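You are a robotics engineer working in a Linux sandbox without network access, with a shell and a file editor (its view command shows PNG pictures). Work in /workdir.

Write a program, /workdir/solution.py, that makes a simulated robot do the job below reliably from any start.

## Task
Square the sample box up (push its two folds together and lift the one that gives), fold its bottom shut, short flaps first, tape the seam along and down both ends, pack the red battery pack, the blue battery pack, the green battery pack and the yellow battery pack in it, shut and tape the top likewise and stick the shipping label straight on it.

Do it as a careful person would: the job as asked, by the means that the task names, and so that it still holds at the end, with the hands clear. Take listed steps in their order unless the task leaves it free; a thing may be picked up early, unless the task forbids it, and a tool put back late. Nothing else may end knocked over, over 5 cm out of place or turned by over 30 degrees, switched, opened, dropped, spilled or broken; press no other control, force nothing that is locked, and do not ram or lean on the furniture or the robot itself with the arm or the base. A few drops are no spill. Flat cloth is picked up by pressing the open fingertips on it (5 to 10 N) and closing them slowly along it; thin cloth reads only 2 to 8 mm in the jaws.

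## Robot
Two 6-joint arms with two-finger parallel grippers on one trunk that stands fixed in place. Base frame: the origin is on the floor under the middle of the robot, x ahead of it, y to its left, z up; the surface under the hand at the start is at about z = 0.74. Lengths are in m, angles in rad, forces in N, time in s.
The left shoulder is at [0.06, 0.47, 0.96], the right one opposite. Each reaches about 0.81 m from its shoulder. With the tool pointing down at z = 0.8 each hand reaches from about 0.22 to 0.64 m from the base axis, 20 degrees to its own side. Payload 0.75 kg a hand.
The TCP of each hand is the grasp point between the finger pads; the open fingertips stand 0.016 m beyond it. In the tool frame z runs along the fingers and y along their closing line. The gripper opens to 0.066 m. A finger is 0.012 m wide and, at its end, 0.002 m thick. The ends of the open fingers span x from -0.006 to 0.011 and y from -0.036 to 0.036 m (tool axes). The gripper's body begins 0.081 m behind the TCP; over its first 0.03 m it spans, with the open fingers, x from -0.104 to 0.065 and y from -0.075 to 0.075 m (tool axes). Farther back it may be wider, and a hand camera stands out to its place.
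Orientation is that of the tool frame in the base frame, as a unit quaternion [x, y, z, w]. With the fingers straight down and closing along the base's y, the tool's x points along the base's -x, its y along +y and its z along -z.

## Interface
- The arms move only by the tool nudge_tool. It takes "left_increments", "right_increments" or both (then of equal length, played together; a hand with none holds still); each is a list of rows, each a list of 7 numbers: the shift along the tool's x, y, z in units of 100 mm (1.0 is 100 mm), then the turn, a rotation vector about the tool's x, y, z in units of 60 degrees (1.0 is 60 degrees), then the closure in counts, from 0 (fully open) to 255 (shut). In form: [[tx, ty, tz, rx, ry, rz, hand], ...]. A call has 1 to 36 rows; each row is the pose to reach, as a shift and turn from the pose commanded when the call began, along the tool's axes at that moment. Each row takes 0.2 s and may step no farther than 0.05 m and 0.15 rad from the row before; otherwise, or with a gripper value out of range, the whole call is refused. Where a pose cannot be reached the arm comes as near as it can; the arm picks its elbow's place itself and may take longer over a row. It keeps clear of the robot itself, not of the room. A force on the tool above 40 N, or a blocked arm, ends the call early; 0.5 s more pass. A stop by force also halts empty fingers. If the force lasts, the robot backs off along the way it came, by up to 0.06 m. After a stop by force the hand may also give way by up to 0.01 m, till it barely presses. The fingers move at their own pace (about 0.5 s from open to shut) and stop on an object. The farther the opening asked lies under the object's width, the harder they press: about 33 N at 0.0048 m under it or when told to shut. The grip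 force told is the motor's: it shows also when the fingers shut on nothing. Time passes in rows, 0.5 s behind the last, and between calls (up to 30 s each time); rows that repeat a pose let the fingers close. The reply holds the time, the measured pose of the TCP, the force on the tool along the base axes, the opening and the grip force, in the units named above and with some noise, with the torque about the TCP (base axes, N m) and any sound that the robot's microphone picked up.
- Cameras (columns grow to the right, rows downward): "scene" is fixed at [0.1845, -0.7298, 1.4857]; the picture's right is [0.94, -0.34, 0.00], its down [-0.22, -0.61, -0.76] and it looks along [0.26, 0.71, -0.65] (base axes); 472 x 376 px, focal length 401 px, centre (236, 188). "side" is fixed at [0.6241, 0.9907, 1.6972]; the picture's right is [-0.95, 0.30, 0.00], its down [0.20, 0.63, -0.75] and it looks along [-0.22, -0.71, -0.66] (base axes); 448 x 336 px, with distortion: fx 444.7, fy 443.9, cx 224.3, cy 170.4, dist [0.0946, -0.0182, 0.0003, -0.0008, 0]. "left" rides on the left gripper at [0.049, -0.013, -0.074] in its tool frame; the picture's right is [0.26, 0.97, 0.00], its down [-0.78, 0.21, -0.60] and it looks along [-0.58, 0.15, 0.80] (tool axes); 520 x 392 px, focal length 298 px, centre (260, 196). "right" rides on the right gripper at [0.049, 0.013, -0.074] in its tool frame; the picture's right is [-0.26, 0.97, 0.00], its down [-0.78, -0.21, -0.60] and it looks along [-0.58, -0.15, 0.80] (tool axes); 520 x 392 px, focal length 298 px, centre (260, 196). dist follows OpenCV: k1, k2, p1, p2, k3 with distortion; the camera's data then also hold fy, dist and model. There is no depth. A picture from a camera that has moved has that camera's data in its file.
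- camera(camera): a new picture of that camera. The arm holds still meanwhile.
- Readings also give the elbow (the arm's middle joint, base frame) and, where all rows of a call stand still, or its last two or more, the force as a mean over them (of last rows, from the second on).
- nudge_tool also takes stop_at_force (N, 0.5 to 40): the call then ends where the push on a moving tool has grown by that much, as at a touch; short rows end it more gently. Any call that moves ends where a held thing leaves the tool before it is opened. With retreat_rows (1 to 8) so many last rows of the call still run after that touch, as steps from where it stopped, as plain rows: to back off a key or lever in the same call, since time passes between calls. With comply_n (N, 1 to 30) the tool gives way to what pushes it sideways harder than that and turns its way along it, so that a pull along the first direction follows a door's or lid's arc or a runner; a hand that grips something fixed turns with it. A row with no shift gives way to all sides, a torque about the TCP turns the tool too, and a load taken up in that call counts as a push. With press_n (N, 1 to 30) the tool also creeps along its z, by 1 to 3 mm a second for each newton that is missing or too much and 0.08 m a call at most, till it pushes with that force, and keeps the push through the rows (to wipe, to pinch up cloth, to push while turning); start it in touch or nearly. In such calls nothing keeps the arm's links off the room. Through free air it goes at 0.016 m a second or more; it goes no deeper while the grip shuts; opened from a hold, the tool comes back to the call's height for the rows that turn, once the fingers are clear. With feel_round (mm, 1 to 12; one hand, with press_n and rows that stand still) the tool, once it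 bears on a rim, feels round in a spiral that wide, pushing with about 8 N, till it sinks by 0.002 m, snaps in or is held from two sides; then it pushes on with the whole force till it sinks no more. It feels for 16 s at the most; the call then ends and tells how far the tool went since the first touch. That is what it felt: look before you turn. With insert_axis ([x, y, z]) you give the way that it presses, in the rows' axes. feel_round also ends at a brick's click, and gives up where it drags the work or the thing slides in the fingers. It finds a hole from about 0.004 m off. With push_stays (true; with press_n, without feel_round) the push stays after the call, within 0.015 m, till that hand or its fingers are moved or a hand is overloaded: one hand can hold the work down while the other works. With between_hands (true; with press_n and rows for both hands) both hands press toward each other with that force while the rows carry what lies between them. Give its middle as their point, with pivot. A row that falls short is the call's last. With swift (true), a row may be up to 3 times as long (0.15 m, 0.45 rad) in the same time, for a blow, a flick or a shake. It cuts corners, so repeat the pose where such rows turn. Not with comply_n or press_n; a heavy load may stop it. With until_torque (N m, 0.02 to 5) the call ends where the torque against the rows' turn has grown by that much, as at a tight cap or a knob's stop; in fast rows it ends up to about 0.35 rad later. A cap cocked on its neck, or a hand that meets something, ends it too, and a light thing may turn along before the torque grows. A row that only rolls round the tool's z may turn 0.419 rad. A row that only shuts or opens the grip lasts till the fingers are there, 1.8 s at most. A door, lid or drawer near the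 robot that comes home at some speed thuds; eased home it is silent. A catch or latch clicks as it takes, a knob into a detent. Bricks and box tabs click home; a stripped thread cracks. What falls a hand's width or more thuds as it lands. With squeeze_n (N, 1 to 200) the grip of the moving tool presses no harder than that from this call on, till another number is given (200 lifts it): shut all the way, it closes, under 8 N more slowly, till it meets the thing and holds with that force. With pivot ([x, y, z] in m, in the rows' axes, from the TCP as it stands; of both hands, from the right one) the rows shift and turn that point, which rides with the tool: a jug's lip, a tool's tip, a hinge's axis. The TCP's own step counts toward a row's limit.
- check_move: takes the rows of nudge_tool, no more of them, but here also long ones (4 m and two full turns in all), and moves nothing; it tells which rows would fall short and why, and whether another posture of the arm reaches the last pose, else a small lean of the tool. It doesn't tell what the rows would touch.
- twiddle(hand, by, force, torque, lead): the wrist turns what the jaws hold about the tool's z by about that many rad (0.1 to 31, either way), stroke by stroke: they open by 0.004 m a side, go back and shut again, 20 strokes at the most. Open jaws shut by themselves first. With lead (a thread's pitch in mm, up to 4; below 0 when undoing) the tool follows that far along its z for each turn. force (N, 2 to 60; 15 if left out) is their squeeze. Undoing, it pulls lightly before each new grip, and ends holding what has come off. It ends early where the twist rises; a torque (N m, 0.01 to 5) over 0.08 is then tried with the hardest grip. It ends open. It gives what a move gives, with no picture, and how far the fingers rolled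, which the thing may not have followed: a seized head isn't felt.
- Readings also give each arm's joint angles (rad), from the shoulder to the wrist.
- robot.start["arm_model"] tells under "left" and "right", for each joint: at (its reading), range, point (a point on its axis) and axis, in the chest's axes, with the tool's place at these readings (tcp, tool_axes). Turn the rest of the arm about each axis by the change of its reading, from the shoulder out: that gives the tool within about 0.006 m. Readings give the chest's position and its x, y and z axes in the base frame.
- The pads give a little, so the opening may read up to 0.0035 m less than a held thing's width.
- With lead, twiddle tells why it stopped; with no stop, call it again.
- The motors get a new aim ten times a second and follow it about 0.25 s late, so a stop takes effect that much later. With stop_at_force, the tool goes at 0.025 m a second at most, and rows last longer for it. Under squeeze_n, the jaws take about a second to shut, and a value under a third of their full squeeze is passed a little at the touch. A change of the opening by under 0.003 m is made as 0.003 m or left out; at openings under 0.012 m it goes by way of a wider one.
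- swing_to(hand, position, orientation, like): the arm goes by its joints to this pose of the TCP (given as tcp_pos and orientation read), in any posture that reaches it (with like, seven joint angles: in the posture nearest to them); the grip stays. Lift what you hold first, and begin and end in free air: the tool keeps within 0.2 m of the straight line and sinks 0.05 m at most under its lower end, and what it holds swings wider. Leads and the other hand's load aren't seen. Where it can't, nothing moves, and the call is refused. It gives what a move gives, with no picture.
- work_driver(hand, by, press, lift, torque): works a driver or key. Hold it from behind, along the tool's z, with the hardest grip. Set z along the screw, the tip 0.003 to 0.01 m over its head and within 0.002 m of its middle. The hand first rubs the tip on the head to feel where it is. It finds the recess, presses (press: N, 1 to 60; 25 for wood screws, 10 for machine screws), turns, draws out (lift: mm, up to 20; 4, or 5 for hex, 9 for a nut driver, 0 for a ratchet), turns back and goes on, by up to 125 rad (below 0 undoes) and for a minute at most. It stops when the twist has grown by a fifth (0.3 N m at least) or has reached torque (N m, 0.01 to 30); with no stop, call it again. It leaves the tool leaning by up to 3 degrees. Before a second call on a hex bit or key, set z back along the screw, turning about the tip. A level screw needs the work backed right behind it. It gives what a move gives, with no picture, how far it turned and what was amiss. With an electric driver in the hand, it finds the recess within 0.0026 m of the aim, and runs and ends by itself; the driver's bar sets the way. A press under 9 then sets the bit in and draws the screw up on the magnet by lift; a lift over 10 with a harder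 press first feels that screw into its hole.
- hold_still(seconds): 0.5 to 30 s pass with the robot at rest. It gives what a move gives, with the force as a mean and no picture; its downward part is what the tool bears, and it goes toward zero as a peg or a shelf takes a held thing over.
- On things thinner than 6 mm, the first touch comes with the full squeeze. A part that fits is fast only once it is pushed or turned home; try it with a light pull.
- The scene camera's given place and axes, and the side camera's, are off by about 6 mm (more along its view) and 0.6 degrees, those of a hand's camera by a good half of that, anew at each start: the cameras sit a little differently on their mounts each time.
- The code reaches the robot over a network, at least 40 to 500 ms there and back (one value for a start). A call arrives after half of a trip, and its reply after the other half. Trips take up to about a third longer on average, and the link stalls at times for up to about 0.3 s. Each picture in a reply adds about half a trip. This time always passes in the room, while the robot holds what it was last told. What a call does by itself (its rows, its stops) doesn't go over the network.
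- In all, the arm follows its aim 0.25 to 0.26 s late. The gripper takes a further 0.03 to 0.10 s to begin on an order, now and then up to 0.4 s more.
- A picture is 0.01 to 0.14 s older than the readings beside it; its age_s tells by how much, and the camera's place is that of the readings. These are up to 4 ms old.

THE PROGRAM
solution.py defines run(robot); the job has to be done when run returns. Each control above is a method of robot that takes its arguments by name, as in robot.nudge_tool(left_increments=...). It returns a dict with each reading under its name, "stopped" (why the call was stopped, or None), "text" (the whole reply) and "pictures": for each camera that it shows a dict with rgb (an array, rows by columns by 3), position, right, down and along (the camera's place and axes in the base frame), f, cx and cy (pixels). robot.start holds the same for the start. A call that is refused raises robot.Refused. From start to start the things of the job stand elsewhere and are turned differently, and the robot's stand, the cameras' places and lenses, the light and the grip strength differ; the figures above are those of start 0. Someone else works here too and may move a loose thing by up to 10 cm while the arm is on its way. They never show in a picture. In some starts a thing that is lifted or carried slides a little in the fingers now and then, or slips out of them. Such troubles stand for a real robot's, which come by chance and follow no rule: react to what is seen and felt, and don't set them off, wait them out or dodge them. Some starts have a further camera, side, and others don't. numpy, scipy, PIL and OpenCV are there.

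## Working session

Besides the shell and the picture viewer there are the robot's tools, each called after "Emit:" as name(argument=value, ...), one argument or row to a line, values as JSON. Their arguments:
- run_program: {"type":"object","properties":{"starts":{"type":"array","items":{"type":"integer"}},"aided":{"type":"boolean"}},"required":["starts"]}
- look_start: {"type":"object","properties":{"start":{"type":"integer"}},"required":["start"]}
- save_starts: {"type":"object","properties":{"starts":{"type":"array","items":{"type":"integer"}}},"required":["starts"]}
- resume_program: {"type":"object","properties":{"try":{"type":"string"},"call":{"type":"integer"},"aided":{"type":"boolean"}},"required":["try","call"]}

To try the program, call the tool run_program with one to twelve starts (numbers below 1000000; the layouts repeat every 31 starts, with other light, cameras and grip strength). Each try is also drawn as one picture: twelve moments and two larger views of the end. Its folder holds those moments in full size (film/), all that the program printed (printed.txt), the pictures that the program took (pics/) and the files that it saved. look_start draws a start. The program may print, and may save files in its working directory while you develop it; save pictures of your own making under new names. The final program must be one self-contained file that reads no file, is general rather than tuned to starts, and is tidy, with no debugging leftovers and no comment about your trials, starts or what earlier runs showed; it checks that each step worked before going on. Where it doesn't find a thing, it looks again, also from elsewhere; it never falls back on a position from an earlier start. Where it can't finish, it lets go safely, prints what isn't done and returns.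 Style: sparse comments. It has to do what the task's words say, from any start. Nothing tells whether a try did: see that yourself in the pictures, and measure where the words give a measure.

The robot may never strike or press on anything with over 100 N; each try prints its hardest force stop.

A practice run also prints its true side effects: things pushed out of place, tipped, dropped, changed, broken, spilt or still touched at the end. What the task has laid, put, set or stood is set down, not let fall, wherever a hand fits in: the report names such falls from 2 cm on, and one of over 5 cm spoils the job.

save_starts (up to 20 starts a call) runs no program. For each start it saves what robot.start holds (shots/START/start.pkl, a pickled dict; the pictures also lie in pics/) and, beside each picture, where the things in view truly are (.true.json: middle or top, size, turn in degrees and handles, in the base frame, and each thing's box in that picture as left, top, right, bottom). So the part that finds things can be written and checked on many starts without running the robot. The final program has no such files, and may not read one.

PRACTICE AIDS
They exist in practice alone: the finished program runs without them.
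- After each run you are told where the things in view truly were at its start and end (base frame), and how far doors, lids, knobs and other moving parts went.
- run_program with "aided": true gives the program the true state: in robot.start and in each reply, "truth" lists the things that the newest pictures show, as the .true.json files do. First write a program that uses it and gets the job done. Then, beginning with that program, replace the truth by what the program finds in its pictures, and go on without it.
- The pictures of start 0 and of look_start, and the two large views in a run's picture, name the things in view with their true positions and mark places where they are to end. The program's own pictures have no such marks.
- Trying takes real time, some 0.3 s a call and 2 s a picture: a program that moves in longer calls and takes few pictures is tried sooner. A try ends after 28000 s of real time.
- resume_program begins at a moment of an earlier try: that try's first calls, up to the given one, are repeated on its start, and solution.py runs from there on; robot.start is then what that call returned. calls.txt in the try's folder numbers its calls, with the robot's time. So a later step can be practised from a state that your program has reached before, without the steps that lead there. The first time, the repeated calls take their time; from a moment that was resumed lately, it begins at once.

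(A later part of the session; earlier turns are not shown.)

View /workdir/v/a.png

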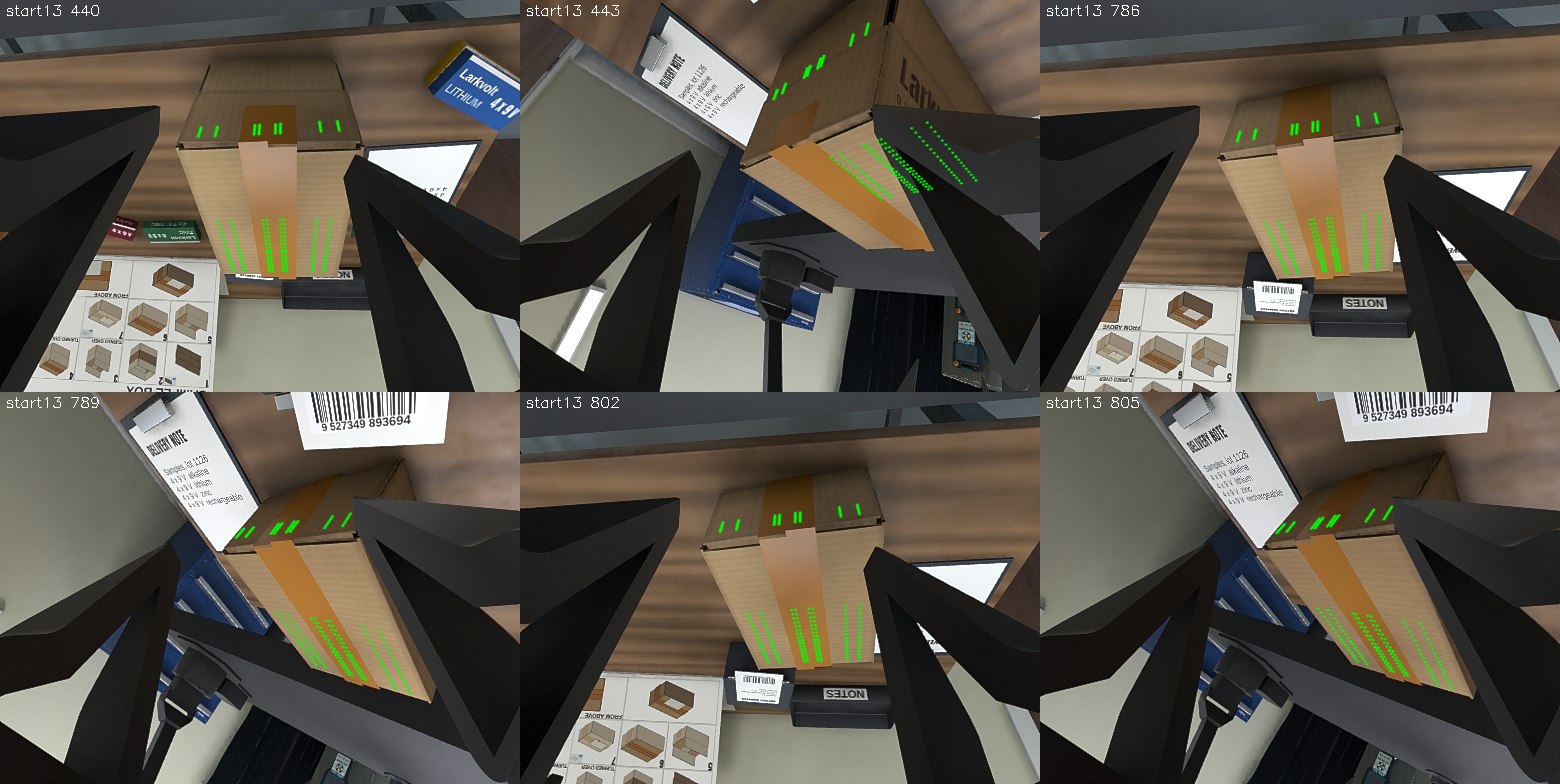

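```bash
cd /workdir; cat t33.py; cat lglib.py; cat p/dev.py
```

```text
exec(open('lglib.py').read())
ims=[]
for run in sys.argv[1:]:
    L,F=ld(run); fs=[f for f in F if f['name']=='taped']
    for f in fs[int(os.environ.get('A',0)):int(os.environ.get('B',2))]:
        v=unpack(f['views'][0][0]); x=f['at']['box']; B=Carton('upright',90 if v.place[2,3]<1.05 else 0).place(x); top=B[:3,3]+Z*Carton.RIM; a,b=B[:3,0],B[:3,1]
        end=a*np.sign((v.place[:3,3]-top)@a); corner=top+end*HALF_LENGTH+Z*Carton.BOARD/2
        tone=np.log(cv2.GaussianBlur(v.rgb,(0,0),1)+np.float32(6))
        def depth(line,*offsets):
            points=np.vstack([line+b*y for y in offsets]); values=sample(tone[...,0]-tone[...,2],v.project(points))[v.shows(points)]
            return np.median(values) if len(values)>4 else np.nan
        lines=[corner-np.outer(np.linspace(*span,9),way) for way,span in ((end,(0.1,0.16)),(end,(0.16,0.21)),(Z,(0.014,0.028)))]
        print(run,f['n'],end.round(),[np.round([depth(l,-0.007,-0.0112),depth(l,0.007,0.0112),depth(l,-0.06,-0.045,0.045,0.06)],2).tolist() for l in lines])
        im=draw(v,np.vstack([l+b*y for l in lines for y in (-0.06,-0.045,-0.0112,-0.007,0.007,0.0112,0.045,0.06)]),1); cv2.putText(im,'%s %d'%(run[4:],f['n']),(5,15),0,0.5,(255,255,255)); ims.append(im)
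grid(ims,3)
exec(open('off.py').read())
class U(pickle.Unpickler):
    def persistent_load(self,name): return globals()[name]
def ld(run,f='log.pkl'): return U(open('/workdir/runs/%s/%s'%(run,f),'rb')).load()
def job_at(run,k): return ld(run,'ck%02d.pkl'%k)[0]
def unpack(p):
    png,f,mid,place,free=p; rgb=cv2.imdecode(png,1); v=View(dict(rgb=rgb,f=f,cx=mid[0]+.5,cy=mid[1]+.5),place); v.free=np.unpackbits(free)[:rgb.shape[0]*rgb.shape[1]].reshape(rgb.shape[:2]).astype(np.float32); return v
def show(run,a,b,hands=HANDS,pt=TIP):
    L,F=ld(run); rig=job_at(run,int(sorted(glob.glob('runs/%s/ck*'%run))[-1][-6:-4])).rig
    for e in L:
        if a<=e['n']<=b and e['call']!='camera':
            rig.take(e['reply']); s='%d %s'%(e['n'],','.join(w for w in e['where'][:2]))
            for h in hands:
                if h+'_increments' in e['args']:
                    A=rig.arm[h].tool(e['goal'][h]); N=rig.now(h); p=apply(N,pt)
                    s+=' | %s at %s miss %s rot %s push %s F %s w %.1f'%(h[0],(p*1000).round().astype(int),((p-apply(A,pt))*1000).round().astype(int),np.degrees(rotvec(N[:3,:3]@A[:3,:3].T)).round().astype(int),e['push'][h].round().astype(int),rig.force(h).round().astype(int),rig.width[h]*1000)
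            if '|' in s: print(s.replace('  ',' ').replace('  ',' ').replace('[ ','['),e['reply']['stopped'] or '',' '.join('%s %.0f'%(t['name'][11:],t['now']) for t in e['reply'].get('truth') or [] if t['name'] in WATCH))
WATCH=['sample box right wall']
def overlay(f,xs,scale=1.5,model=None):
    ims=[]
    for p in f['views'][-1][:4]:
        v=unpack(p); im=None; m=model or f['guesses'][f['k'] if isinstance(f['k'],int) else 0][0]
        for x,c in zip(xs,((0,255,0),(255,0,255),(0,255,255))):
            P,_=m.lines(x); im=draw(v,P[m.visible(x,P,v)],scale,c,im)
        ims.append(im)
    return ims
def getf(run,n): return [f for f in ld(run)[1] if f['n']==n][-1]
def tru(f): return np.where(np.isnan(f['true']),f['x'],f['true'])


# ================= dev harness
import glob, pickle, time, traceback, copy, io, sys
np.set_printoptions(suppress=True, linewidth=200, precision=4)
LOG = []; FINDS = []; CFG = dict(resume=None, stop=99, fix=True, snaps=True, strict=True)
import builtins
OUT=[]
def print(*a):
    s=' '.join(map(str,a)); e=sys.exc_info()[1]
    if a and a[0]=='trouble:' and e is not None: s+=' '+type(e).__name__+str(['%s:%d'%(f.name,f.lineno) for f in traceback.extract_tb(e.__traceback__)[1:5]])
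    OUT.append(s)
class Spy:
    def __init__(self, robot):
        self.r = robot; self.start = robot.start; self.Refused = robot.Refused; self.n = 0; self.truth = []; self.rig=None; self.gauge=np.eye(4)
    def __getattr__(self, name):
        if name.startswith('__'): raise AttributeError(name)
        def call(**k):
            r = getattr(self.r, name)(**k); self.n += 1
            if name=='camera' and r.get('truth'): self.truth += [dict(t,n=self.n) for t in r['truth']]
            g=self.rig; f=sys._getframe(1); where=[]
            while f and f.f_code.co_name not in ('main','attempt'): where.append('%s:%d'%(f.f_code.co_name,f.f_lineno)); f=f.f_back
            LOG.append(dict(n=self.n, call=name, args=k, where=where[::-1], reply={a:b for a,b in r.items() if a not in('text','pictures')}, **({} if g is None else dict(goal={h:g.goal[h].copy() for h in HANDS}, push=dict(g.push)))))
            if name!='camera':
                extra=[l for l in r['text'].split('\n') if 'out of reach' in l or not l.startswith(('time','left','right','chest','stops so far','heard: rip'))]
                if extra: print('   [%d]'%self.n, where[::-1][:2], ' | '.join(extra)[:200])
            return r
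        return call
def true_state(T, name, model, x, gauge):
    """parameters from the truth, in the calibrated frame"""
    x=np.array(x,float); P=lambda p: apply(gauge,p); dy=plan(gauge)[2]
    if name!='box':
        tn={'gun':'red tape gun','label':'shipping label'}.get(name,'battery pack'); c=[t for t in T if t['name']==tn]
        if not c: return None
        n=max(t['n'] for t in c) if tn!='battery pack' else 0
        t=min([t for t in c if t['n']>=n],key=lambda t:np.linalg.norm(P(t['centre'])-model.place(x)[:3,3])); x[:2]=P(t['centre'])[:2]
        yaw=rad(t['yaw']+(90 if name=='label' else 0))+dy; x[2]+=wrap(yaw-x[2],2*np.pi if name=='gun' else np.pi)
        x[3]=t['centre'][2]-TABLE-(0.029 if name=='gun' else model.height-model.half[2]); return x
    D={t['name'][11:]:t for t in T if t['name'].startswith('sample box')}
    def pts(x,flip):
        Bk=model.blocks(x); out={}
        for k,n in enumerate(np.array(['back','front','right','left'])[flip[0]]):
            W,half=Bk[3*k]; out['' if n=='front' else n+' wall']=('centre',W[:3,3],None)
            for j,(e,en) in enumerate(zip((1,-1),flip[1])): out['%s %s flap'%(n,en)]=('pivot',apply(W,[0,0,e*half[2]]),5+k if j==0 else None)
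        return out
    best=None
    for flip in product(([0,1,2,3],[1,0,3,2],[1,0,2,3],[0,1,3,2]),(['bottom','top'],['top','bottom'])):
        ks=[k for k in pts(x,flip) if k in D]
        if len(ks)<3: return None
        def res(p):
            o=pts(np.r_[p,x[5:]],flip); return np.r_[np.concatenate([o[k][1]-P(D[k][o[k][0]]) for k in ks]),(p-x[:5])*[0,0,1e-3,0,1e-3]]
        r=least_squares(res,x[:5],max_nfev=8)
        if abs(r.x[2]-x[2])<0.8 and (best is None or r.cost<best[0].cost): best=r,flip,ks
    if best is None: return None
    r,flip,ks=best; x[:5]=r.x; o=pts(x,flip)
    for k in range(5,9): x[k]=np.nan
    for k in ks:
        if o[k][2]: x[o[k][2]]=rad(D[k]['now'])
    if np.abs(r.fun).max()>0.004: print('      truth fits badly %.3f'%np.abs(r.fun).max())
    return x
def packv(views): return [(cv2.imencode('.png',v.rgb)[1],v.f,v.middle,v.place,np.packbits(v.free>0.5)) for v in views]
def fmt(x): return ' '.join('%.1f'%v for v in np.r_[x[:2]*1000,np.degrees(x[2]),x[3]*1000,np.degrees(x[4:])])
_find=Bench.find
def find(self,name,*guesses,hands=HANDS):
    spy=self.rig.robot; n0=spy.n; gs=guesses or [(self.model[name],self.at[name])]; seen=[]
    def watch(*a):
        v=Bench.watch(self,*a); seen.append(v); return v
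    self.watch=watch; k=None
    try: k=_find(self,name,*guesses,hands=hands)
    finally:
        del self.watch
        T=[t for t in spy.truth if t['n']>n0]; model,x=(self.model[name],self.at[name]) if k is not None else gs[0]
        tx=true_state(T,name,model,x,spy.gauge) if T else None
        FINDS.append(dict(n=spy.n,name=name,guesses=gs,views=[packv(v) for v in seen],k=k,x=x,true=tx,T=T))
        sc=snap(seen[-1],model,x,model.spread,(2,))[1] if seen else 0
        print('  [%d] %s k=%s looks=%d share %.2f at %s'%(spy.n,name,k,len(seen),sc,fmt(x)), '' if tx is None else '| err '+fmt(x-tx))
    if CFG['fix'] and tx is not None:
        tx=np.where(np.isnan(tx),x,tx); e=np.abs(x-tx)
        if name=='box' and tx[5]>1.4: e[7:]=0
        if e[:2].max()>0.005 or e[2]>0.04 or (e[4:]>0.15).any(): print('      FIXED'); self.note(name,model,tx)
    return k
Bench.find=find
_unmoved=Bench.unmoved
def unmoved(self,name,h):
    rig=self.rig; shoot=rig.shoot; got=[]
    rig.shoot=lambda h: got.append(shoot(h)) or got[-1]
    try: ok=_unmoved(self,name,h)
    finally: del rig.shoot
    m,b=self.model[name],self.at[name]; x,sh=snap([got[0][0]],m,b,m.spread*0.3,(12,8,5,3,3))
    FINDS.append(dict(n=rig.robot.n,name=name,guesses=[(m,b)],views=[packv([got[0][0]])],k='near',x=x,true=None))
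    print('  [%d] near %s %s share %.2f moved %s'%(rig.robot.n,name,ok,sh,fmt((x-b)[:4])))
    return ok
Bench.unmoved=unmoved
_measure=Job.measure_gun
def measure_gun(self):
    rig=self.rig; shoot=rig.shoot; got=[]; H=self.gun; n0=rig.robot.n
    rig.shoot=lambda h: got.append(shoot(h)) or got[-1]
    try: _measure(self)
    finally: del rig.shoot
    D=inv(H)@self.gun; s='  [%d] in hand: roller %s turn %s'%(rig.robot.n,((apply(D,Gun.ROLLER)-Gun.ROLLER)*1000).round(1),np.degrees(rotvec(D[:3,:3])).round(1))
    if rig.robot.truth:
        rig.robot.camera(camera='side' if 'side' in CFG['cams'] else 'scene')
        for t in [t for t in rig.robot.truth if t['n']>n0 and t['name']=='red tape gun'][-1:]:
            G=inv(rig.now('right')@self.gun)@rig.robot.gauge; s+=' true: centre %s handle %s'%(((apply(G,t['centre'])-[0,0,0.029])*1000).round(),((apply(G,t['handles'][0])-[-0.094,-0.0175,0.029])*1000).round())
    FINDS.append(dict(n=rig.robot.n,name='held',H=H,H2=self.gun,views=[packv([got[0][0]])],k='held')); print(s)
Job.measure_gun=measure_gun
_scan=Bench.scan
def scan(self):
    shots=_scan(self); self.rig.robot.shots=shots; return shots
Bench.scan=scan
_look=Rig.look
def look(self,h,*a,**k):
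    v=_look(self,h,*a,**k); who=sys._getframe(1).f_code.co_name
    if who in('taped','in_box'): FINDS.append(dict(n=self.robot.n,name=who,views=[packv([v])],k=who,at=copy.deepcopy(sys._getframe(1).f_locals['self'].bench.at)))
    return v
Rig.look=look
def after_survey(job,spy):
    b=job.bench; P=[];Q=[]
    for name in PACKS+('gun','label'):
        tx=true_state(spy.truth,name,b.model[name],b.at[name],np.eye(4))
        if tx is not None and np.linalg.norm((tx-b.at[name])[:2])<0.02: P.append(tx[:2]); Q.append(b.at[name][:2])
    if P:
        P=np.c_[P,np.full(len(P),TABLE)]; Q=np.c_[Q,np.full(len(Q),TABLE)]
        r=least_squares(lambda p:(apply(flat(*p,0),P)-Q).ravel(),np.zeros(3),loss='soft_l1',f_scale=0.001); spy.gauge=flat(*r.x,0); print('  gauge',((apply(spy.gauge,[.4,0,0])-[.4,0,0])*1000).round(1),'%.2f'%np.degrees(r.x[2]))
    V=[v for *_,v in spy.shots]
    for name in b.at:
        m=b.model[name]; tx=true_state(spy.truth,name,m,b.at[name],spy.gauge) if spy.truth else None
        print('  %s share %.2f at %s'%(name,snap(V,m,b.at[name],m.spread,(2,))[1],fmt(b.at[name][:4])),'' if tx is None else '| err '+fmt((b.at[name]-tx)[:4]))
    pickle.dump(([(h,q) for h,q,_ in spy.shots],packv(V),job.rig.lens,spy.truth,spy.gauge),open('survey.pkl','wb'))
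def checkpoint(job,spy,k):
    job.rig.robot=None; last=job.rig.last; job.rig.last={a:b for a,b in last.items() if a!='pictures'}
    class P(pickle.Pickler):
        def persistent_id(self,o): return o.__name__ if isinstance(o,type) and globals().get(o.__name__) is o and o.__module__==Job.__module__ else None
    P(open('ck%02d.pkl'%k,'wb')).dump((job,spy.n,spy.gauge,CFG['cams'])); job.rig.robot=spy
    return P
class U(pickle.Unpickler):
    def persistent_load(self,name): return globals()[name]
class PP(pickle.Pickler):
    def persistent_id(self,o): return o.__name__ if isinstance(o,type) and globals().get(o.__name__) is o and o.__module__==Job.__module__ else None
def main(robot):
    spy=Spy(robot); first=0
    if robot.start['time']>1:
        cks=[(f,U(open(f,'rb')).load()) for r in CFG['resume'] for f in glob.glob('/workdir/runs/%s*/ck*.pkl'%r)]
        f,ck=min(cks,key=lambda c:1e-4*abs(c[1][0].rig.last['time']-robot.start['time'])+sum(np.abs(np.array(c[1][0].rig.last[h+'_tcp_pos'])-robot.start[h+'_tcp_pos']).sum()*10+np.abs(np.array(c[1][0].rig.last[h+'_joint angles'])-robot.start[h+'_joint angles']).sum() for h in HANDS)); first=int(f[-6:-4])
        job,spy.n,spy.gauge,CFG['cams']=ck; job.rig.robot=spy; print('resumed',f,job.rig.last['time'],robot.start['time'])
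        exec(CFG.get('do',''),globals(),locals())
    else: job=Job(spy); CFG['cams']=list(robot.start['pictures'])
    spy.rig=job.rig
    for k,(text,action,*args) in list(enumerate(job.steps()))[first:CFG['stop']]:
        print('== %d %s [%d] t=%.0f'%(k,text,spy.n,job.rig.last['time'])); checkpoint(job,spy,k)
        try: action(*args) if CFG['strict'] else job.attempt(action,*args)
        except Trouble:
            if action!=job.stow_gun: raise
            print('trouble: NOT STOWED')
        finally:
            if CFG['snaps'] and k:
                c='side' if 'side' in CFG['cams'] else 'scene'; cv2.imwrite('s%02d.png'%k,spy.camera(camera=c)['pictures'][c]['rgb'][...,::-1])
        if k==0: after_survey(job,spy)
    checkpoint(job,spy,k+1)
    job.recover()
    print('DONE t=%.0f'%job.rig.last['time'])
def run(robot):
    try: main(robot)
    except BaseException as e: print('FAILED',repr(e),[(f.name,f.lineno) for f in traceback.extract_tb(e.__traceback__)[2:]])
    finally:
        PP(open('log.pkl','wb')).dump((LOG,FINDS)); open('out.txt','w').write('\n'.join(OUT)+'\n')
        builtins.print([s for s in OUT if s.startswith('==')][-1:],*[s[:200] for s in OUT if s.startswith(('trouble','FAILED','DONE'))][-4:],sep='\n')
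```

```bash
cd /workdir; cat p/c_see.py
```

```text
# ---------------------------------------------------------------- pictures

def sample(image, uv):
    shape = uv.shape[:-1]
    uv = uv.reshape(-1, 2).astype(np.float32)
    grid = np.pad(uv, ((0, -len(uv) % 512 or 512), (0, 0))).reshape(-1, 512, 2)
    values = cv2.remap(image, grid, None, cv2.INTER_LINEAR, borderValue=0)
    return values.reshape(-1, *image.shape[2:])[:len(uv)].reshape(shape + image.shape[2:])


def strokes(lines, spacing=0.005):
    """Points along straight lines, and their directions."""
    points, ways = [], []
    for a, b in np.asarray(lines, float):
        n = max(2, int(np.linalg.norm(b - a) / spacing))
        points.append(a + np.outer((np.arange(n) + 0.5) / n, b - a))
        ways.append(np.tile(unit(b - a), (n, 1)))
    return np.vstack(points), np.vstack(ways)


class View:
    def __init__(self, picture, place):
        self.picture, self.rgb = picture, np.asarray(picture['rgb'], np.uint8)
        self.f, self.middle = picture['f'], np.array([picture['cx'], picture['cy']]) - 0.5
        self.place = place
        self.free = np.ones(self.rgb.shape[:2], np.float32)
        self.free[[0, -1]] = self.free[:, [0, -1]] = 0
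        self.reliefs = {}
        tone = np.log(cv2.GaussianBlur(self.rgb.astype(np.float32), (0, 0), 0.7) + 12)
        self.tone = tone - 0.45 * tone.mean(2, keepdims=True)

    def project(self, points):
        p = apply(inv(self.place), points)
        return p[..., :2] / np.maximum(p[..., 2:], 0.01) * self.f + self.middle

    def rays(self, uv):
        return unit(np.c_[(uv - self.middle) / self.f, np.ones(len(uv))]) @ self.place[:3, :3].T

    def ground(self, uv, height):
        rays = self.rays(uv)
        return self.place[:3, 3] + rays * ((height - self.place[2, 3]) / np.minimum(rays[:, 2], -1e-3))[:, None]

    def shows(self, points):
        return sample(self.free, self.project(points)) > 0.99

    def relief(self, blur):
        """Edge strength for six directions of the edge's normal."""
        if blur not in self.reliefs:
            dx, dy = (cv2.Sobel(self.tone, -1, *k) / 4 for k in ((1, 0), (0, 1)))
            self.reliefs[blur] = []
            for a in np.arange(6) * np.pi / 6:
                across, along = (np.linalg.norm(dx * np.cos(b) + dy * np.sin(b), axis=2) for b in (a, a + np.pi / 2))
                layer = (np.clip((across - along - 0.02) / 0.1, 0, 1) * self.free * 255).astype(np.uint8)
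                self.reliefs[blur].append(cv2.GaussianBlur(cv2.dilate(layer, np.ones((blur, blur))), (0, 0), blur / 2))
        return self.reliefs[blur]

    def support(self, model, x, offsets, blur):
        """How well the edges in the picture bear the model out, for each of several shifts."""
        points, ways = model.lines(x)
        k = np.flatnonzero(model.visible(x, points, self))
        normal = self.normals(points[k], ways[k])[1]
        bins = np.round(np.arctan2(normal[:, 1], normal[:, 0]) * 6 / np.pi).astype(int) % 6
        score = np.zeros(len(offsets))
        for b in set(bins):
            uv = self.project(points[k][bins == b] + offsets[:, None])
            score += (sample(self.relief(blur)[b], uv) / 255 - 0.25 * sample(self.free, uv)).sum(1)
        return score

    def normals(self, points, ways):
        uv = self.project(points)
        along = unit(self.project(points + 1e-3 * ways) - uv + 1e-9)
        return uv, along[..., ::-1] * [-1, 1]

    def edges(self, points, ways, reach):
        """For points on lines: the nearest strong edge across the line, the line's normal and the edge's weight."""
        uv, normal = self.normals(points, ways)
        s = np.arange(-reach - 1.5, reach + 1.6, 0.5)
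        across = uv[:, None] + normal[:, None] * s[:, None]
        profile = sum(sample(self.tone, across + k * normal[:, None, ::-1] * [1, -1]) for k in (-1.5, 0, 1.5)) / 3
        slope = np.linalg.norm(profile[:, 4:] - profile[:, :-4], axis=-1)
        slope[sample(self.free, across).min(1) < 0.99] = 0
        left, here, right, s = slope[:, :-2], slope[:, 1:-1], slope[:, 2:], s[3:-3]
        merit = np.sqrt(here) * np.exp(-0.5 * (s / reach) ** 2) * (here > left) * (here >= right)
        k = np.arange(len(uv)), merit.argmax(1)
        fine = 0.25 * (right[k] - left[k]) / np.maximum(2 * here[k] - left[k] - right[k], 1e-6)
        weight = np.clip((here[k] - 0.03) / 0.09, 0, 1) * (merit[k] > 0)
        return uv + normal * (s[k[1]] + np.clip(fine, -0.5, 0.5))[:, None], normal, weight


def snap(views, model, x, spread, reaches=(5, 3, 2, 2)):
    """Fits the parameters of a model to the edges in the views; also gives the share of its lines that were found."""
    guess = x = np.array(x, float)
    for reach in reaches:
        points, ways = model.lines(x)
        found = []
        for view in views:
            k = np.flatnonzero(model.visible(x, points, view) & view.shows(points))
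            if len(k):
                found.append((view, k, *view.edges(points[k], ways[k], reach)))
        if sum(len(e[1]) for e in found) < 12:
            return x, 0.0

        def misses(x):
            points = model.lines(x)[0]
            return np.concatenate([((v.project(points[k]) - uv) * n).sum(1) for v, k, uv, n, _ in found])

        weight = np.concatenate([e[4] for e in found])
        for _ in range(4):
            e = misses(x)
            J = np.column_stack([(misses(x + d) - e) / 0.01 for d in np.diag(spread) * 0.01])
            w = weight / (1 + (e / (0.3 * reach)) ** 2) / reach
            x = x - spread * np.linalg.solve(J.T * w @ J + np.eye(len(x)), J.T * w @ e + (x - guess) / spread)
    return x, float(np.mean(weight * (np.abs(misses(x)) < 1)))


def search(views, model, x, span, twist):
    """Fits a model whose place on the table is known only roughly."""
    x = np.array(x, float)
    step = 0.004 if span < 0.05 else 0.008
    offsets = np.array(list(product(*[np.arange(-span, span + 1e-6, step)] * 2, [0])))
    turns = np.arange(-twist, twist + 1e-6, step * 8)
    score = np.array([sum(v.support(model, x + np.eye(len(x))[2] * a, offsets, 3 if span < 0.05 else 6) for v in views)
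                      for a in turns])
    fits = []
    for _ in range(3):
        i, j = np.unravel_index(score.argmax(), score.shape)
        fits.append(snap(views, model, x + np.r_[offsets[j, :2], turns[i], np.zeros(len(x) - 3)], model.spread,
                         (7, 5, 3, 2, 2)))
        score[np.ix_(np.abs(turns - turns[i]) < 0.07, np.linalg.norm(offsets - offsets[j], axis=1) < 0.009)] = -1e9
    return max(fits, key=lambda fit: fit[1])


def ground_map(height, step, low=(0.15, -0.85), high=(0.8, 0.6)):
    x, y = np.meshgrid(np.arange(low[0], high[0], step), np.arange(low[1], high[1], step), indexing='ij')
    return np.stack([x, y, np.full_like(x, height)], -1)


def shade(rgb, name):
    r, g, b = np.moveaxis(np.log(cv2.GaussianBlur(rgb.astype(np.float32), (0, 0), 0.8) + 6), -1, 0)
    rg, gb = r - g, g - b
    brown = (rg > 0.12) & (rg < 0.5) & (gb > 0.12) & (gb < 0.66) & (r > 3.7)
    if name == 'card':
        return brown * np.clip((r - np.median(r[brown]) if brown.any() else 0) * 1.5 + 0.5, 0, 1)
    return {'red': (rg > 0.58) & (gb < 0.3), 'blue': (rg < -0.22) & (gb < -0.24), 'green': (rg < -0.22) & (gb > 0.15),
            'yellow': (gb > 0.85) & (rg < 0.42) & (gb > 2.6 * rg), 'brown': brown,
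            'white': (np.abs(rg - 0.03) < 0.12) & (np.abs(gb - 0.06) < 0.14) & (g > 4.95)}[name]


def top_view(views, name, height, step):
    """How much of a shade the views show at each place of a level plane, and whether any of them shows it."""
    grid = ground_map(height, step)
    total, count = np.zeros((2, *grid.shape[:2]), np.float32)
    for view in views:
        uv = view.project(grid)
        rays = grid - view.place[:3, 3]
        weight = sample(view.free, uv) * (unit(rays)[..., 2] ** 4 * (rays[..., 2] < 0))
        total += weight * sample(shade(view.rgb, name).astype(np.float32), uv)
        count += weight
    return grid, total / np.maximum(count, 1e-6), count > 0.02


def spots(views, model, x, span, step=0.003):
    """The two places near x where the model's shape shows best in its shade."""
    grid, field, seen = top_view(views, model.shade, TABLE + model.height, step)
    field = np.where(seen, field, 0.3 if model.shade == 'card' else 0).astype(np.float32)
    n = int(model.radius / step) + 6
    local = np.stack(np.meshgrid(*[np.arange(-n, n + 1) * step] * 2, indexing='ij'), -1)
    turns, scores, found = x[2] + np.arange(-model.twist, model.twist, 0.07), [], []
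    for a in turns:
        inside = model.shape(local @ turn(Z, a)[:2, :2]).astype(np.float32)
        ring = cv2.dilate(inside, np.ones((9, 9))) - inside
        scores.append(cv2.filter2D(field, -1, inside / inside.sum() - ring / ring.sum(), borderType=cv2.BORDER_CONSTANT))
    score = np.where(np.linalg.norm(grid[..., :2] - x[:2], axis=-1) < span, np.max(scores, 0), -1)
    for _ in range(2):
        k = np.unravel_index(score.argmax(), score.shape)
        found.append(np.r_[grid[k][:2], turns[np.argmax([layer[k] for layer in scores])], x[3:]])
        score[np.linalg.norm(grid - grid[k], axis=-1) < 0.04] = -1
    return found


# ---------------------------------------------------------------- things

def hidden(points, eye, blocks):
    behind = np.zeros(len(points), bool)
    for T, half in blocks:
        p = apply(inv(T), points)
        d = apply(inv(T), eye) - p + 1e-9
        t = (np.multiply.outer([[-1], [1]], np.maximum(np.asarray(half) - 2e-4, 0)) - p) / d
        behind |= t.min(0).max(1).clip(1e-4) < t.max(0).min(1).clip(None, 1)
    return behind


class Solid:
    """A thing made of blocks, outlined by their silhouettes. Parameters: x, y, yaw and an error of height."""
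    spread = np.array([0.01, 0.01, 0.1, 0.001])
    shade, enough, rims = None, 0.5, {}

    @classmethod
    def rim(cls, half):
        key = tuple(half)
        if key not in cls.rims:
            rows = []
            for k, s, t in product(range(3), (1, -1), (1, -1)):
                way, a, b = np.roll(np.eye(3), -k, 0) * [[1], [s], [t]]
                if half[k] > 0.004:
                    points, ways = strokes([[(a + b - way) * half, (a + b + way) * half]], 0.007)
                    rows.append(np.stack([points, ways, ways * 0 + a, ways * 0 + b]))
            cls.rims[key] = np.concatenate(rows, 1)
        return cls.rims[key]

    def outline(self, x):
        parts = [self.rim(half) @ T[:3, :3].T + np.outer([1, 0, 0, 0], T[:3, 3])[:, None] for T, half in self.blocks(x)]
        return np.concatenate(parts, 1)

    def lines(self, x):
        return self.outline(x)[:2]

    def visible(self, x, points, view):
        eye = view.place[:3, 3]
        facing = (self.outline(x)[2:] * (eye - points)).sum(-1) > 0
        return (facing[0] != facing[1]) & ~hidden(points, eye, self.blocks(x))

    def bulk(self, x):
        return self.blocks(x)

    def likeness(self, views, x):
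        return 1.0

    def refine(self, views, x):
        x, share = search(views, self, x, 0.012, 0.065)
        return x, share * self.likeness(views, x)

    def fit(self, views, x, span):
        """The parameters, and a score up to 1."""
        if span < 0.02:
            return self.refine(views, x)
        guesses = spots(views, self, x, span) if self.shade else [search(views, self, x, 0.12, min(4 * span, 1))[0]]
        return max((self.refine(views, guess) for guess in guesses), key=lambda fit: fit[1])


class Slab(Solid):
    """A level block of one shade whose top is at the given height."""
    twist = np.pi / 2

    def __init__(self, shade, size, height):
        self.shade, self.half, self.height = shade, np.array(size) / 2, height
        self.radius = np.linalg.norm(self.half)

    def shape(self, p):
        return (np.abs(p) < self.half[:2]).all(-1)

    def place(self, x):
        return flat(*x[:3], TABLE + self.height - self.half[2] + x[3])

    def blocks(self, x):
        return [(self.place(x), self.half)]

    def likeness(self, views, x):
        """Whether the top shows enough of the shade."""
        points = apply(self.place(x), np.array(list(product(*[np.linspace(-0.9, 0.9, 9)] * 2, [1]))) * self.half)
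        shown = np.concatenate([sample(shade(v.rgb, self.shade).astype(np.float32), v.project(points))[v.shows(points)]
                                for v in views])
        return min(1.0, shown.sum() / max(len(shown), 20) / 0.45)


class Pack(Slab):
    THICK = 0.02

    def __init__(self, colour, height=THICK):
        super().__init__(colour, (0.108, 0.051, self.THICK), height)


class PackOnEdge(Slab):
    def __init__(self, colour):
        super().__init__(colour, (0.108, Pack.THICK, 0.051), 0.051)


class Label(Slab):
    """The label on its feeder, with its near end overhanging."""
    twist = rad(50)

    def __init__(self, height=0.075):
        super().__init__('white', (0.114, 0.076, 0.0005), height)

    def bulk(self, x):
        return self.blocks(x) + [(flat(*x[:3]) @ pose([0.026, 0, 0.0375]), (0.059, 0.06, 0.0375))]


class Carton(Solid):
    """The box on its side, on its end or upright. Further parameters: the skew, and the angles of the flaps at one
    end, inward from straight: the long ones at +y and -y, the short ones at +x and -x."""
    LONG, WIDE, BOARD, FLAP = 0.11, 0.075, 0.0036, 0.075
    RIM, LOW_RIM = 0.0455, 0.0418
    spread = np.array([0.01, 0.01, 0.1, 0.001, 0.03, 0.1, 0.1, 0.1, 0.1])
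    enough = 0.3

    def __init__(self, stance, other_end=0):
        self.stance, self.other_end = stance, rad(other_end)

    def place(self, x):
        height, R = {'side': (self.BOARD + self.WIDE * np.cos(x[4]), turn(X, np.pi / 2)),
                     'end': (self.BOARD + self.LONG, turn(Y, -np.pi / 2)),
                     'upright': (self.RIM + (self.BOARD / 2 if self.other_end else self.FLAP), None)}[self.stance]
        return flat(*x[:3], TABLE + x[3] + height) @ pose([0, 0, 0], R)

    def blocks(self, x):
        B, out, t = self.place(x), [], self.BOARD / 2
        side = np.array([np.sin(x[4]), np.cos(x[4]), 0])
        across = np.cross(side, Z)
        walls = [(k * side * self.WIDE, k * Y, self.LONG, self.RIM) for k in (1, -1)]
        walls += [(k * X * self.LONG, k * across, self.WIDE, self.LOW_RIM) for k in (1, -1)]
        for (middle, normal, half, rim), angle in zip(walls, np.minimum(x[5:], rad(93))):
            W = B @ pose(middle + normal * t, frame(Z, normal))
            out.append((W, (half, t, rim)))
            for end, a in ((1, angle), (-1, self.other_end)):
                hinge = W @ pose(end * rim * Z, turn(X, end * a))
                out.append((hinge @ pose(end * Z * self.FLAP / 2), (half - 0.002, t, self.FLAP / 2)))
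        return out

    def bulk(self, x):
        return self.blocks(x) + [(self.place(x), (self.LONG, self.WIDE * np.cos(x[4]), 0.02))]

    def refine(self, views, x):
        x = super().refine(views, x)[0]
        for k in range(4, 9):
            trials = x + np.outer(np.arange(-12, 13) * (0.025 if k == 4 else 0.07), np.eye(9)[k])
            x = max(trials, key=lambda t: sum(v.support(self, t, np.zeros((1, 3)), 3)[0] for v in views)
                    - 5 * abs(t[k] - x[k]))
        return snap(views, self, x, self.spread)


class StiffCarton(Carton):
    """The box with its skew and its flaps taken as known."""
    spread = np.r_[Solid.spread, [0.002] * 5]
    refine = Solid.refine


class FlatCarton(StiffCarton):
    shade, height, radius, twist = 'card', 0.011, 0.23, rad(60)
    REST = 0, rad(88), 0, 0, 0, 0

    def __init__(self):
        super().__init__('side')

    def shape(self, p):
        return (np.abs(p) < [0.185, 0.12]).all(-1)

    def bulk(self, x):
        return [(flat(*x[:3], TABLE + 0.006), (0.187, 0.121, 0.006))]


class Gun(Solid):
    """The tape gun on its side: the head at +x, the roll on top."""
    ROLL, ROLLER = np.array([0.037, 0.0095, 0.029]), np.array([0.1425, -0.0505, 0.029])
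    HANDLE = pose([-0.0893, -0.017, 0.029]), (0.0642, 0.0095, 0.0175)
    CIRCLES = (0.054, 0.053), (0.054, 0.005), (0.037, 0.055)
    BALLS = np.array([[*ROLL, 0.058], [0.12, -0.03, 0.029, 0.04], [-0.09, -0.017, 0.029, 0.022],
                      [-0.135, -0.017, 0.029, 0.022]])
    shade, height, radius, twist = 'red', 0.05, 0.17, np.pi

    def shape(self, p):
        handle = (np.abs(p - self.HANDLE[0][:2, 3]) < self.HANDLE[1][:2]).all(-1)
        return handle | (np.linalg.norm(p - self.ROLL[:2], axis=-1) < 0.037)

    def place(self, x):
        return flat(*x[:3], TABLE + x[3])

    def blocks(self, x):
        return [(self.place(x) @ self.HANDLE[0], self.HANDLE[1])]

    def bulk(self, x):
        return self.blocks(x) + [(self.place(x) @ pose([0.07, 0, 0.029]), (0.09, 0.066, 0.029))]

    def outline(self, x):
        a = np.arange(60) * np.pi / 30
        out = np.c_[np.cos(a), np.sin(a), 0 * a]
        rings = [np.stack([np.r_[self.ROLL[:2], z] + r * out, np.cross(Z, out), out * (r > 0.05) - Z * (r < 0.05),
                           0 * out + Z * np.sign(z - 0.029)]) for r, z in self.CIRCLES]
        T = self.place(x)
        rings = np.concatenate(rings, 1) @ T[:3, :3].T + np.outer([1, 0, 0, 0], T[:3, 3])[:, None]
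        return np.concatenate([super().outline(x), rings], 1)

    def visible(self, x, points, view):
        core = [(self.place(x) @ pose(self.ROLL, turn(Z, a)), (0.0375, 0.0375, 0.024)) for a in (0, 0.52, 1.05)]
        return super().visible(x, points, view) & ~hidden(points, view.place[:3, 3], core)


class StandingGun(Gun):
    """The gun on its roller and the end of its handle."""
    height = 0.03

    def shape(self, p):
        return (np.abs(p - [-0.086, 0]) < [0.0642, 0.0175]).all(-1)

    def place(self, x):
        return super().place(x) @ pose([0, 0.029, 0.0452], turn(Y, -0.12) @ turn(X, np.pi / 2))


class HeldGun(Gun):
    """The gun as it may have shifted and turned in the fingers."""
    PINCH = np.array([-0.03, -0.017, 0.0065])
    GRIPPED = inv(tip(PINCH, lean(X, 44), -Y))
    spread = np.array([0.004, 0.0005, 0.003, 0.01, 0.06, 0.01])

    def __init__(self, expected):
        self.expected = expected

    def place(self, x):
        return self.expected @ shift(about(self.PINCH + [-0.011, 0, 0.012], turn(x[3:], 1)), x[:3])
```

```bash
cd /workdir; cat p/a_kin.py; cat dry.py dryall.sh
```

```text
"""Erects a flat sample box, tapes its bottom, packs four battery packs, tapes its top and labels it."""
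from contextlib import suppress
from itertools import combinations, product

import cv2
import numpy as np
from scipy.optimize import least_squares
from scipy.spatial.distance import cdist
from scipy.spatial.transform import Rotation as Rot

HANDS = ('left', 'right')
SIDE = {'left': 1, 'right': -1}
OTHER = {'left': 'right', 'right': 'left'}
TABLE = 0.74
OPEN, SHUT = 0, 255
X, Y, Z = np.eye(3)
TIP = np.array([0.003, 0, 0.016])
rad = np.radians


class Trouble(Exception):
    pass


class FellShort(Trouble):
    pass


# ---------------------------------------------------------------- geometry

def unit(v):
    v = np.asarray(v, float)
    return v / np.linalg.norm(v, axis=-1, keepdims=True)


def turn(axis, angle):
    if np.ndim(angle):
        return Rot.from_rotvec(np.outer(angle, axis)).as_matrix()
    return cv2.Rodrigues(np.asarray(axis, float) * angle)[0]


def rotvec(R):
    return Rot.from_matrix(R).as_rotvec()


def pose(p, R=None):
    T = np.eye(4)
    T[:3, 3] = p
    if R is not None:
        T[:3, :3] = R
    return T


def inv(T):
    return pose(-T[:3, :3].T @ T[:3, 3], T[:3, :3].T)


def apply(T, p):
    return np.asarray(p, float) @ T[:3, :3].T + T[:3, 3]


def shift(T, v):
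    return pose(T[:3, 3] + v, T[:3, :3])


def about(p, R):
    return pose(p - R @ p, R)


def frame(z, y):
    z = unit(z)
    y = unit(np.asarray(y, float) - z * np.dot(y, z))
    return np.column_stack([np.cross(y, z), y, z])


def tip(p, z, y, at=TIP):
    """The tool pose that puts the fingertips at p."""
    R = frame(z, y)
    return pose(np.asarray(p) - R @ at, R)


def lean(way, degrees):
    return unit(way) * np.sin(rad(degrees)) - Z * np.cos(rad(degrees))


def flat(x, y, yaw, z=TABLE):
    return pose([x, y, z], turn(Z, yaw))


def plan(T):
    return np.array([T[0, 3], T[1, 3], np.arctan2(T[1, 0], T[0, 0])])


def blend(A, B, t):
    w = rotvec(A[:3, :3].T @ B[:3, :3])
    return pose(A[:3, 3] * (1 - t) + B[:3, 3] * t, A[:3, :3] @ turn(w, t))


def gap(A, B):
    return np.array([np.linalg.norm(A[:3, 3] - B[:3, 3]), np.linalg.norm(rotvec(A[:3, :3].T @ B[:3, :3]))])


def wrap(a, period=2 * np.pi):
    return (a + period / 2) % period - period / 2


def outside(block, points):
    """Signed distance of points from a block, given as its pose and half sizes."""
    d = np.abs(apply(inv(block[0]), points)) - block[1]
    return np.linalg.norm(np.maximum(d, 0), axis=-1) + np.minimum(d.max(-1), 0)


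def camera_pose(picture):
    return pose(picture['position'], frame(picture['along'], picture['down']))


FLIP = pose([0, 0, 0], turn(Z, np.pi))


# ---------------------------------------------------------------- arms

class Arm:
    """Waist, shoulder, elbow and a spherical wrist, with joint offsets, base error and the camera's place."""
    UPPER, CRANK, FORE, HAND = 0.30594, 0.1974, 0.30, 0.1998
    LOW = np.array([-3.054, -1.815, 0.32, -3.054, -1.832, -3.054])
    HIGH = np.array([3.054, 1.2217, 3.106, 3.054, 2.199, 3.054])
    STIFFNESS = np.array([72.0, 330, 220, 60, 65, 15])
    SAG = np.array([0, 0.0235, 0.025, 0.094, 0.07, 0])
    DRAG = np.array([0.0045, 0.0018, 0.006, 0.003, 0.0025, 0.005])
    LOADED_DRAG = np.array([0, 0.015, 0.007, 0.02, 0, 0])
    FINGER = np.array([[0.003, 0.002, 0.009, 0.007], [0.003, 0.007, -0.016, 0.015], [0.003, 0.012, -0.046, 0.022]])
    BODY = np.array([[0, -0.055, -0.087, 0.023], [0, 0.055, -0.087, 0.023], [0, 0, -0.095, 0.035],
                     [0.046, 0, -0.092, 0.025], [-0.05, 0, -0.11, 0.024], [-0.083, 0, -0.115, 0.023],
                     [0, 0, -0.14, 0.04], [0, 0, -0.2, 0.045]])

    def __init__(self, hand):
        self.sign = -SIDE[hand]
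        self.base = np.array([0.06, 0.47 * SIDE[hand], 0.96])
        self.offsets, self.mount, self.eye = np.zeros(6), np.eye(4), np.eye(4)
        self.point, self.free = TIP, 1
        self.carry()

    def carry(self, balls=(), weight=0.0, centre=TIP):
        self.cargo, self.weight, self.centre = np.reshape(balls, (-1, 4)), weight, centre

    def frames(self, q):
        q, s = q.T, self.sign
        R1 = turn(Z, s * q[0])
        elbow = self.base + (R1 @ turn(Y, q[1] + self.CRANK))[..., 2] * self.UPPER
        R3 = R1 @ turn(Y, q[1] + q[2])
        R4 = R3 @ turn(Z, s * q[3])
        return elbow, elbow + R3[..., 2] * self.FORE, R1, R3, R4, R4 @ turn(Y, q[4]) @ turn(Z, s * q[5])

    def fk(self, q):
        _, wrist, *_, R = self.frames(q)
        return pose(wrist + R[:, 2] * self.HAND, R)

    def joints(self, q):
        elbow, wrist, R1, R3, R4, R6 = self.frames(q)
        s = self.sign
        return (np.array([self.base, self.base, elbow, wrist, wrist, wrist]),
                np.array([s * Z, R1[:, 1], R1[:, 1], s * R3[:, 2], R4[:, 1], s * R6[:, 2]]))

    def levers(self, q, point):
        """How a point on the tool moves with each joint."""
        points, axes = self.joints(q)
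        return np.cross(axes, apply(self.fk(q), point) - points)

    def ik(self, T):
        s = self.sign
        w = T[:3, 3] - T[:3, 2] * self.HAND - self.base
        d = np.linalg.norm(w)
        if not 0.05 < d < self.UPPER + self.FORE - 1e-4:
            return []
        a = np.arccos((d * d + self.UPPER ** 2 - self.FORE ** 2) / (2 * d * self.UPPER))
        b = np.arccos((d * d + self.FORE ** 2 - self.UPPER ** 2) / (2 * d * self.FORE))
        yaw, slope = np.arctan2(w[1], w[0]), np.arctan2(np.hypot(w[0], w[1]), w[2])
        shoulder = slope - a - self.CRANK
        M = (turn(Z, yaw) @ turn(Y, slope + b)).T @ T[:3, :3]
        bend = np.arccos(np.clip(M[2, 2], -1, 1))
        return [np.array([s * yaw, shoulder, slope + b - shoulder, s * np.arctan2(k * M[1, 2], k * M[0, 2]),
                          k * bend, s * np.arctan2(k * M[2, 1], -k * M[2, 0])]) for k in (1, -1)]

    @staticmethod
    def nearest(postures, near):
        found = [near + wrap(q - near) for q in postures]
        return min(found, key=lambda q: np.abs(q - near).sum(), default=None)

    def tool(self, q):
        return self.mount @ self.fk(q + self.offsets)

    def postures(self, T):
        return [wrap(q - self.offsets) for q in self.ik(inv(self.mount) @ T)]

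    def margin(self, q):
        return min((q - self.LOW).min(), (self.HIGH - q).min())

    def track(self, q, poses):
        """The postures that lead from q through the poses, or None."""
        out = []
        for T in poses:
            q = self.nearest(self.postures(T), q)
            if q is None or self.margin(q) < 0:
                return None
            out.append(q)
        return np.array(out)

    def moved(self, q, by):
        """The posture with the fingertips moved and the wrist's joints left as they are."""
        q = q.copy()
        goal = apply(self.tool(q), TIP) + by
        for _ in range(6):
            q[:3] += np.linalg.solve(self.levers(q + self.offsets, TIP)[:3].T, goal - apply(self.tool(q), TIP))
        return q

    def lead(self, q, heading, force):
        """How far the command must lie ahead of the soft joints, for weight, friction and a force to be exerted."""
        points, axes = self.joints(q)
        weight = self.levers(q, -0.11 * Z)[:, 2]
        for mass, k in ((0.6, 2), (0.4, 3)):
            weight[:k] += mass * np.cross(axes, points[k] - points)[:k, 2]
        torque = self.levers(q, self.point) @ force + self.levers(q, self.centre)[:, 2] * self.weight
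        return weight * self.SAG + heading * (self.DRAG + np.abs(weight) * self.LOADED_DRAG) + torque / self.STIFFNESS

    def balls(self, Q, width, fingers=True):
        """Centres and radii of balls that cover the arm and its load, for each posture."""
        elbow, wrist, *_, R = self.frames(np.atleast_2d(Q) + self.offsets)
        finger = self.FINGER + [0, width / 2, 0, 0]
        hand = np.vstack([finger, finger * [1, -1, 1, 1], self.cargo, self.BODY]) if fingers else self.BODY
        t = np.linspace(0, 0.8, 5)[:, None]
        centres = np.concatenate([wrist[:, None] + (hand[:, :3] + Z * self.HAND) @ R.transpose(0, 2, 1),
                                  elbow[:, None] + (wrist - elbow)[:, None] * t], 1)
        return apply(self.mount, centres), np.r_[hand[:, 3], np.full(5, 0.042)]

    def own_room(self, Q):
        """How far the load is from the arm's own shoulder and upper arm, for each posture."""
        elbow, wrist, *_, R = self.frames(np.atleast_2d(Q) + self.offsets)
        load = wrist[:, None] + (self.cargo[:, :3] + Z * self.HAND) @ R.transpose(0, 2, 1)
        limb = self.base + (elbow - self.base)[:, None] * np.linspace(-0.2, 1, 7)[:, None]
        d = np.linalg.norm(load[:, :, None] - limb[:, None], axis=-1).min(-1) - self.cargo[:, 3] - 0.09
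        return d.min(1, initial=1)
exec(open('off.py').read()); exec(open('lay.py').read().split("if __name__")[0])
import traceback,faulthandler
class Bot:
    Refused=KeyError
    def __init__(s): s.start=pickle.load(open('shots/0/start.pkl','rb'))
def play(self,tracks,grips=None,pushes=None,**o):
    f=sys._getframe(1); where=[]
    while f and f.f_code.co_name not in ('<module>','attempt','dry'): where.append('%s:%d'%(f.f_code.co_name,f.f_lineno)); f=f.f_back
    for h,tr in tracks.items():
        tr=np.array(tr); j=np.abs(np.diff(np.vstack([self.goal[h],tr]),axis=0)).max()
        self.goal[h]=self.q[h]=self.sent[h]=tr[-1]; self.grip[h]=(grips or {}).get(h,self.grip[h])
        self.width[h]=max(0.066*(1-self.grip[h]/255),0.0504 if any(w.startswith("carry") for w in where) else 0.022 if h=="right" and any(w.startswith("lay_strip") for w in where) else 0)
        if pushes: self.push[h]=pushes[h][-1]
        if j>0.45: NOTE.append((where[::-1][:2],h,'jump %.2f'%j))
        if self.arm[h].margin(tr)<0.03: NOTE.append((where[::-1][:2],h,'margin %.2f'%self.arm[h].margin(tr)))
    for h,tr in tracks.items():
        c,r=self.arm[h].balls(np.array(tr),self.width[h],False)
        for name,bl in self.blocks.items():
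            d=min([(outside(b,c)-r).min() for b in bl],default=1)
            if d<-0.002 and name!='box' and not(name=='gun' and 'gun' in ' '.join(where)): NOTE.append((where[::-1][:2],h,'%s %.3f'%(name,d)))
        c,r=self.arm[h].balls(np.array(tr),self.width[h]); o,s=self.arm[OTHER[h]].balls(np.array(tracks.get(OTHER[h],[self.goal[OTHER[h]]])),self.width[OTHER[h]])
        d=(np.linalg.norm(c[:,:,None]-o[:,None],axis=-1)-r[:,None]-s).min()
        if d<0.003: NOTE.append((where[::-1][:2],h,'other arm %.3f'%d))
    self.rows+=len(tr)+3
Rig.wait=lambda *a:None; Rig.play=play; Rig.shoot=lambda s,h:(None,s.goal[h]); Rig.rows=0
def find(self,name,*g,hands=HANDS):
    m,x=(g or [(self.model[name],self.at[name])])[0]; self.note(name,m,x); self.watch(m,np.array(x,float),hands,0); return 0
def taped(s,h,e,way):
    c=s.rim()[0]+e*HALF_LENGTH; s.rig.look(h,c,way,0.24); C=s.rig.aim(h)@s.rig.arm[h].eye; d=C[:3,3]-c
    if unit(d)@e<0.4 or os.environ.get('V'): print('   taped',h,'facing %.2f far %.2f'%(unit(d)@e,np.linalg.norm(d)),s.rig.goal[h].round(2))
    return True
_route=Rig.route
def route(s,h,q):
    w=_route(s,h,q)
    if len(s.arm[h].cargo) and (len(w) in (2,3) or os.environ.get("V")): print('   route',sys._getframe(2).f_code.co_name,[s.arm[h].tool(v)[:3,3].round(2) for v in [s.goal[h]]+w],'own %.3f'%min(s.arm[h].own_room(np.linspace(a,b,20)).min() for a,b in zip([s.goal[h]]+w,w)))
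    return w
Rig.route=route
Bench.find=find; Bench.unmoved=lambda *a:True; Job.taped=taped; Job.in_box=lambda s,n:np.linalg.norm((s.at(n)-s.at("box"))[:2])<0.03 and (s.packed.append(n) or s.rig.blocks.update({n:[]}) or True); Job.measure_gun=lambda s:None
def survey(self):
    T=layout(S); g=lambda n:[t for t in T if t['name']==n]
    fs=sorted(glob.glob('runs/*_start*/survey.pkl')); fs=[f for f in fs if int(f.split('start')[1].split('/')[0])%31==S and os.path.exists(f.replace('survey','ck01'))]
    if fs:
        b=U(open(fs[-1].replace('survey','ck01'),'rb')).load()[0].bench; self.bare=b.bare
        for n in b.at: self.note(n,b.model[n],b.at[n])
    else:
        t=(g('sample box') or [dict(centre=[0.42,-0.25],yaw=-90)])[0]; a=rad(t['yaw']); c=np.array(t['centre'][:2])+0.075*np.array([np.cos(a),np.sin(a)])
        self.note('box',FlatCarton(),np.r_[c,a,FlatCarton.REST]); self.note('gun',Gun(),[0.44,min(-0.45,c[1]-0.29),rad(S%7*6-18),0])
        t=g('shipping label')[0]; self.note('label',Label(),[*t['centre'][:2],rad(t['yaw']+90),0]); ly=t['centre'][1]
        for n,t in zip(np.random.default_rng(S).permutation(PACKS),g('battery pack')): self.note(str(n),Pack(str(n)),[*t['centre'][:2],rad(t['yaw']),0])
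        cb=(g('clipboard') or [dict(centre=[0.5,ly+0.27])])[0]['centre']; G=ground_map(TABLE,0.005)
        bare=(G[...,0]>cb[0]-0.28)&(G[...,1]<cb[1]+0.1)&(outside((flat(cb[0],cb[1],0),(0.115,0.08,1)),G)>0)&(G[...,0]<0.66)
        self.bare=cv2.distanceTransform(bare.astype(np.uint8),cv2.DIST_L2,5)*0.005
    self.rig.floor=0.79
    for h in HANDS: self.rig.park(h)
class U(pickle.Unpickler):
    def persistent_load(self,name): return globals()[name]
Bench.survey=survey
for S in map(int,sys.argv[1:]):
    faulthandler.dump_traceback_later(150,exit=True); job=Job(Bot()); t0=time.time(); print('#### layout',S)
    for k,(text,action,*args) in enumerate(job.steps()):
        NOTE=[]; t1=time.time()
        try: action(*args); err=None
        except Exception as e: err=traceback.format_exc(limit=-3) if not isinstance(e,Trouble) else str(e)+' '+str([(f.name,f.lineno) for f in traceback.extract_tb(e.__traceback__)[1:4]])
        N={}
        for w,h,s in NOTE: N.setdefault((w[0],h,s.split()[0]),s)
        if N or err or time.time()-t1>25: print(k,text,'%.0fs'%(time.time()-t1),[(a[0],a[1][0],b) for a,b in N.items()],err or '')
        if k==3: print('  packs',[(n[0],*job.at(n)[:2].round(2).tolist(),round(np.degrees(job.at(n)[2])),int(job.bench.model[n].height/0.02)) for n in PACKS])
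        if err: break
    print('  %.0f s cpu, %.0f s robot, box'%(time.time()-t0,job.rig.rows*0.2),job.at('box').round(3))
if os.environ.get('X'): exec(os.environ['X'])
(timeout 560 python3 -u dry.py ${1:-0 1 2 3 4 5 6 7 8 9 10 11 12 13 14 15} > v/d1.txt 2>&1 & timeout 560 python3 -u dry.py ${2:-16 17 18 19 20 21 22 23 24 25 26 27 28 29 30} > v/d2.txt 2>&1; wait); cat v/d1.txt v/d2.txt | grep -v "packs \[\|s cpu" | cut -c1-200 | tr '\n' '~' | sed 's/~#### layout/ #/g' | tr '~' '\n' | head -60
```

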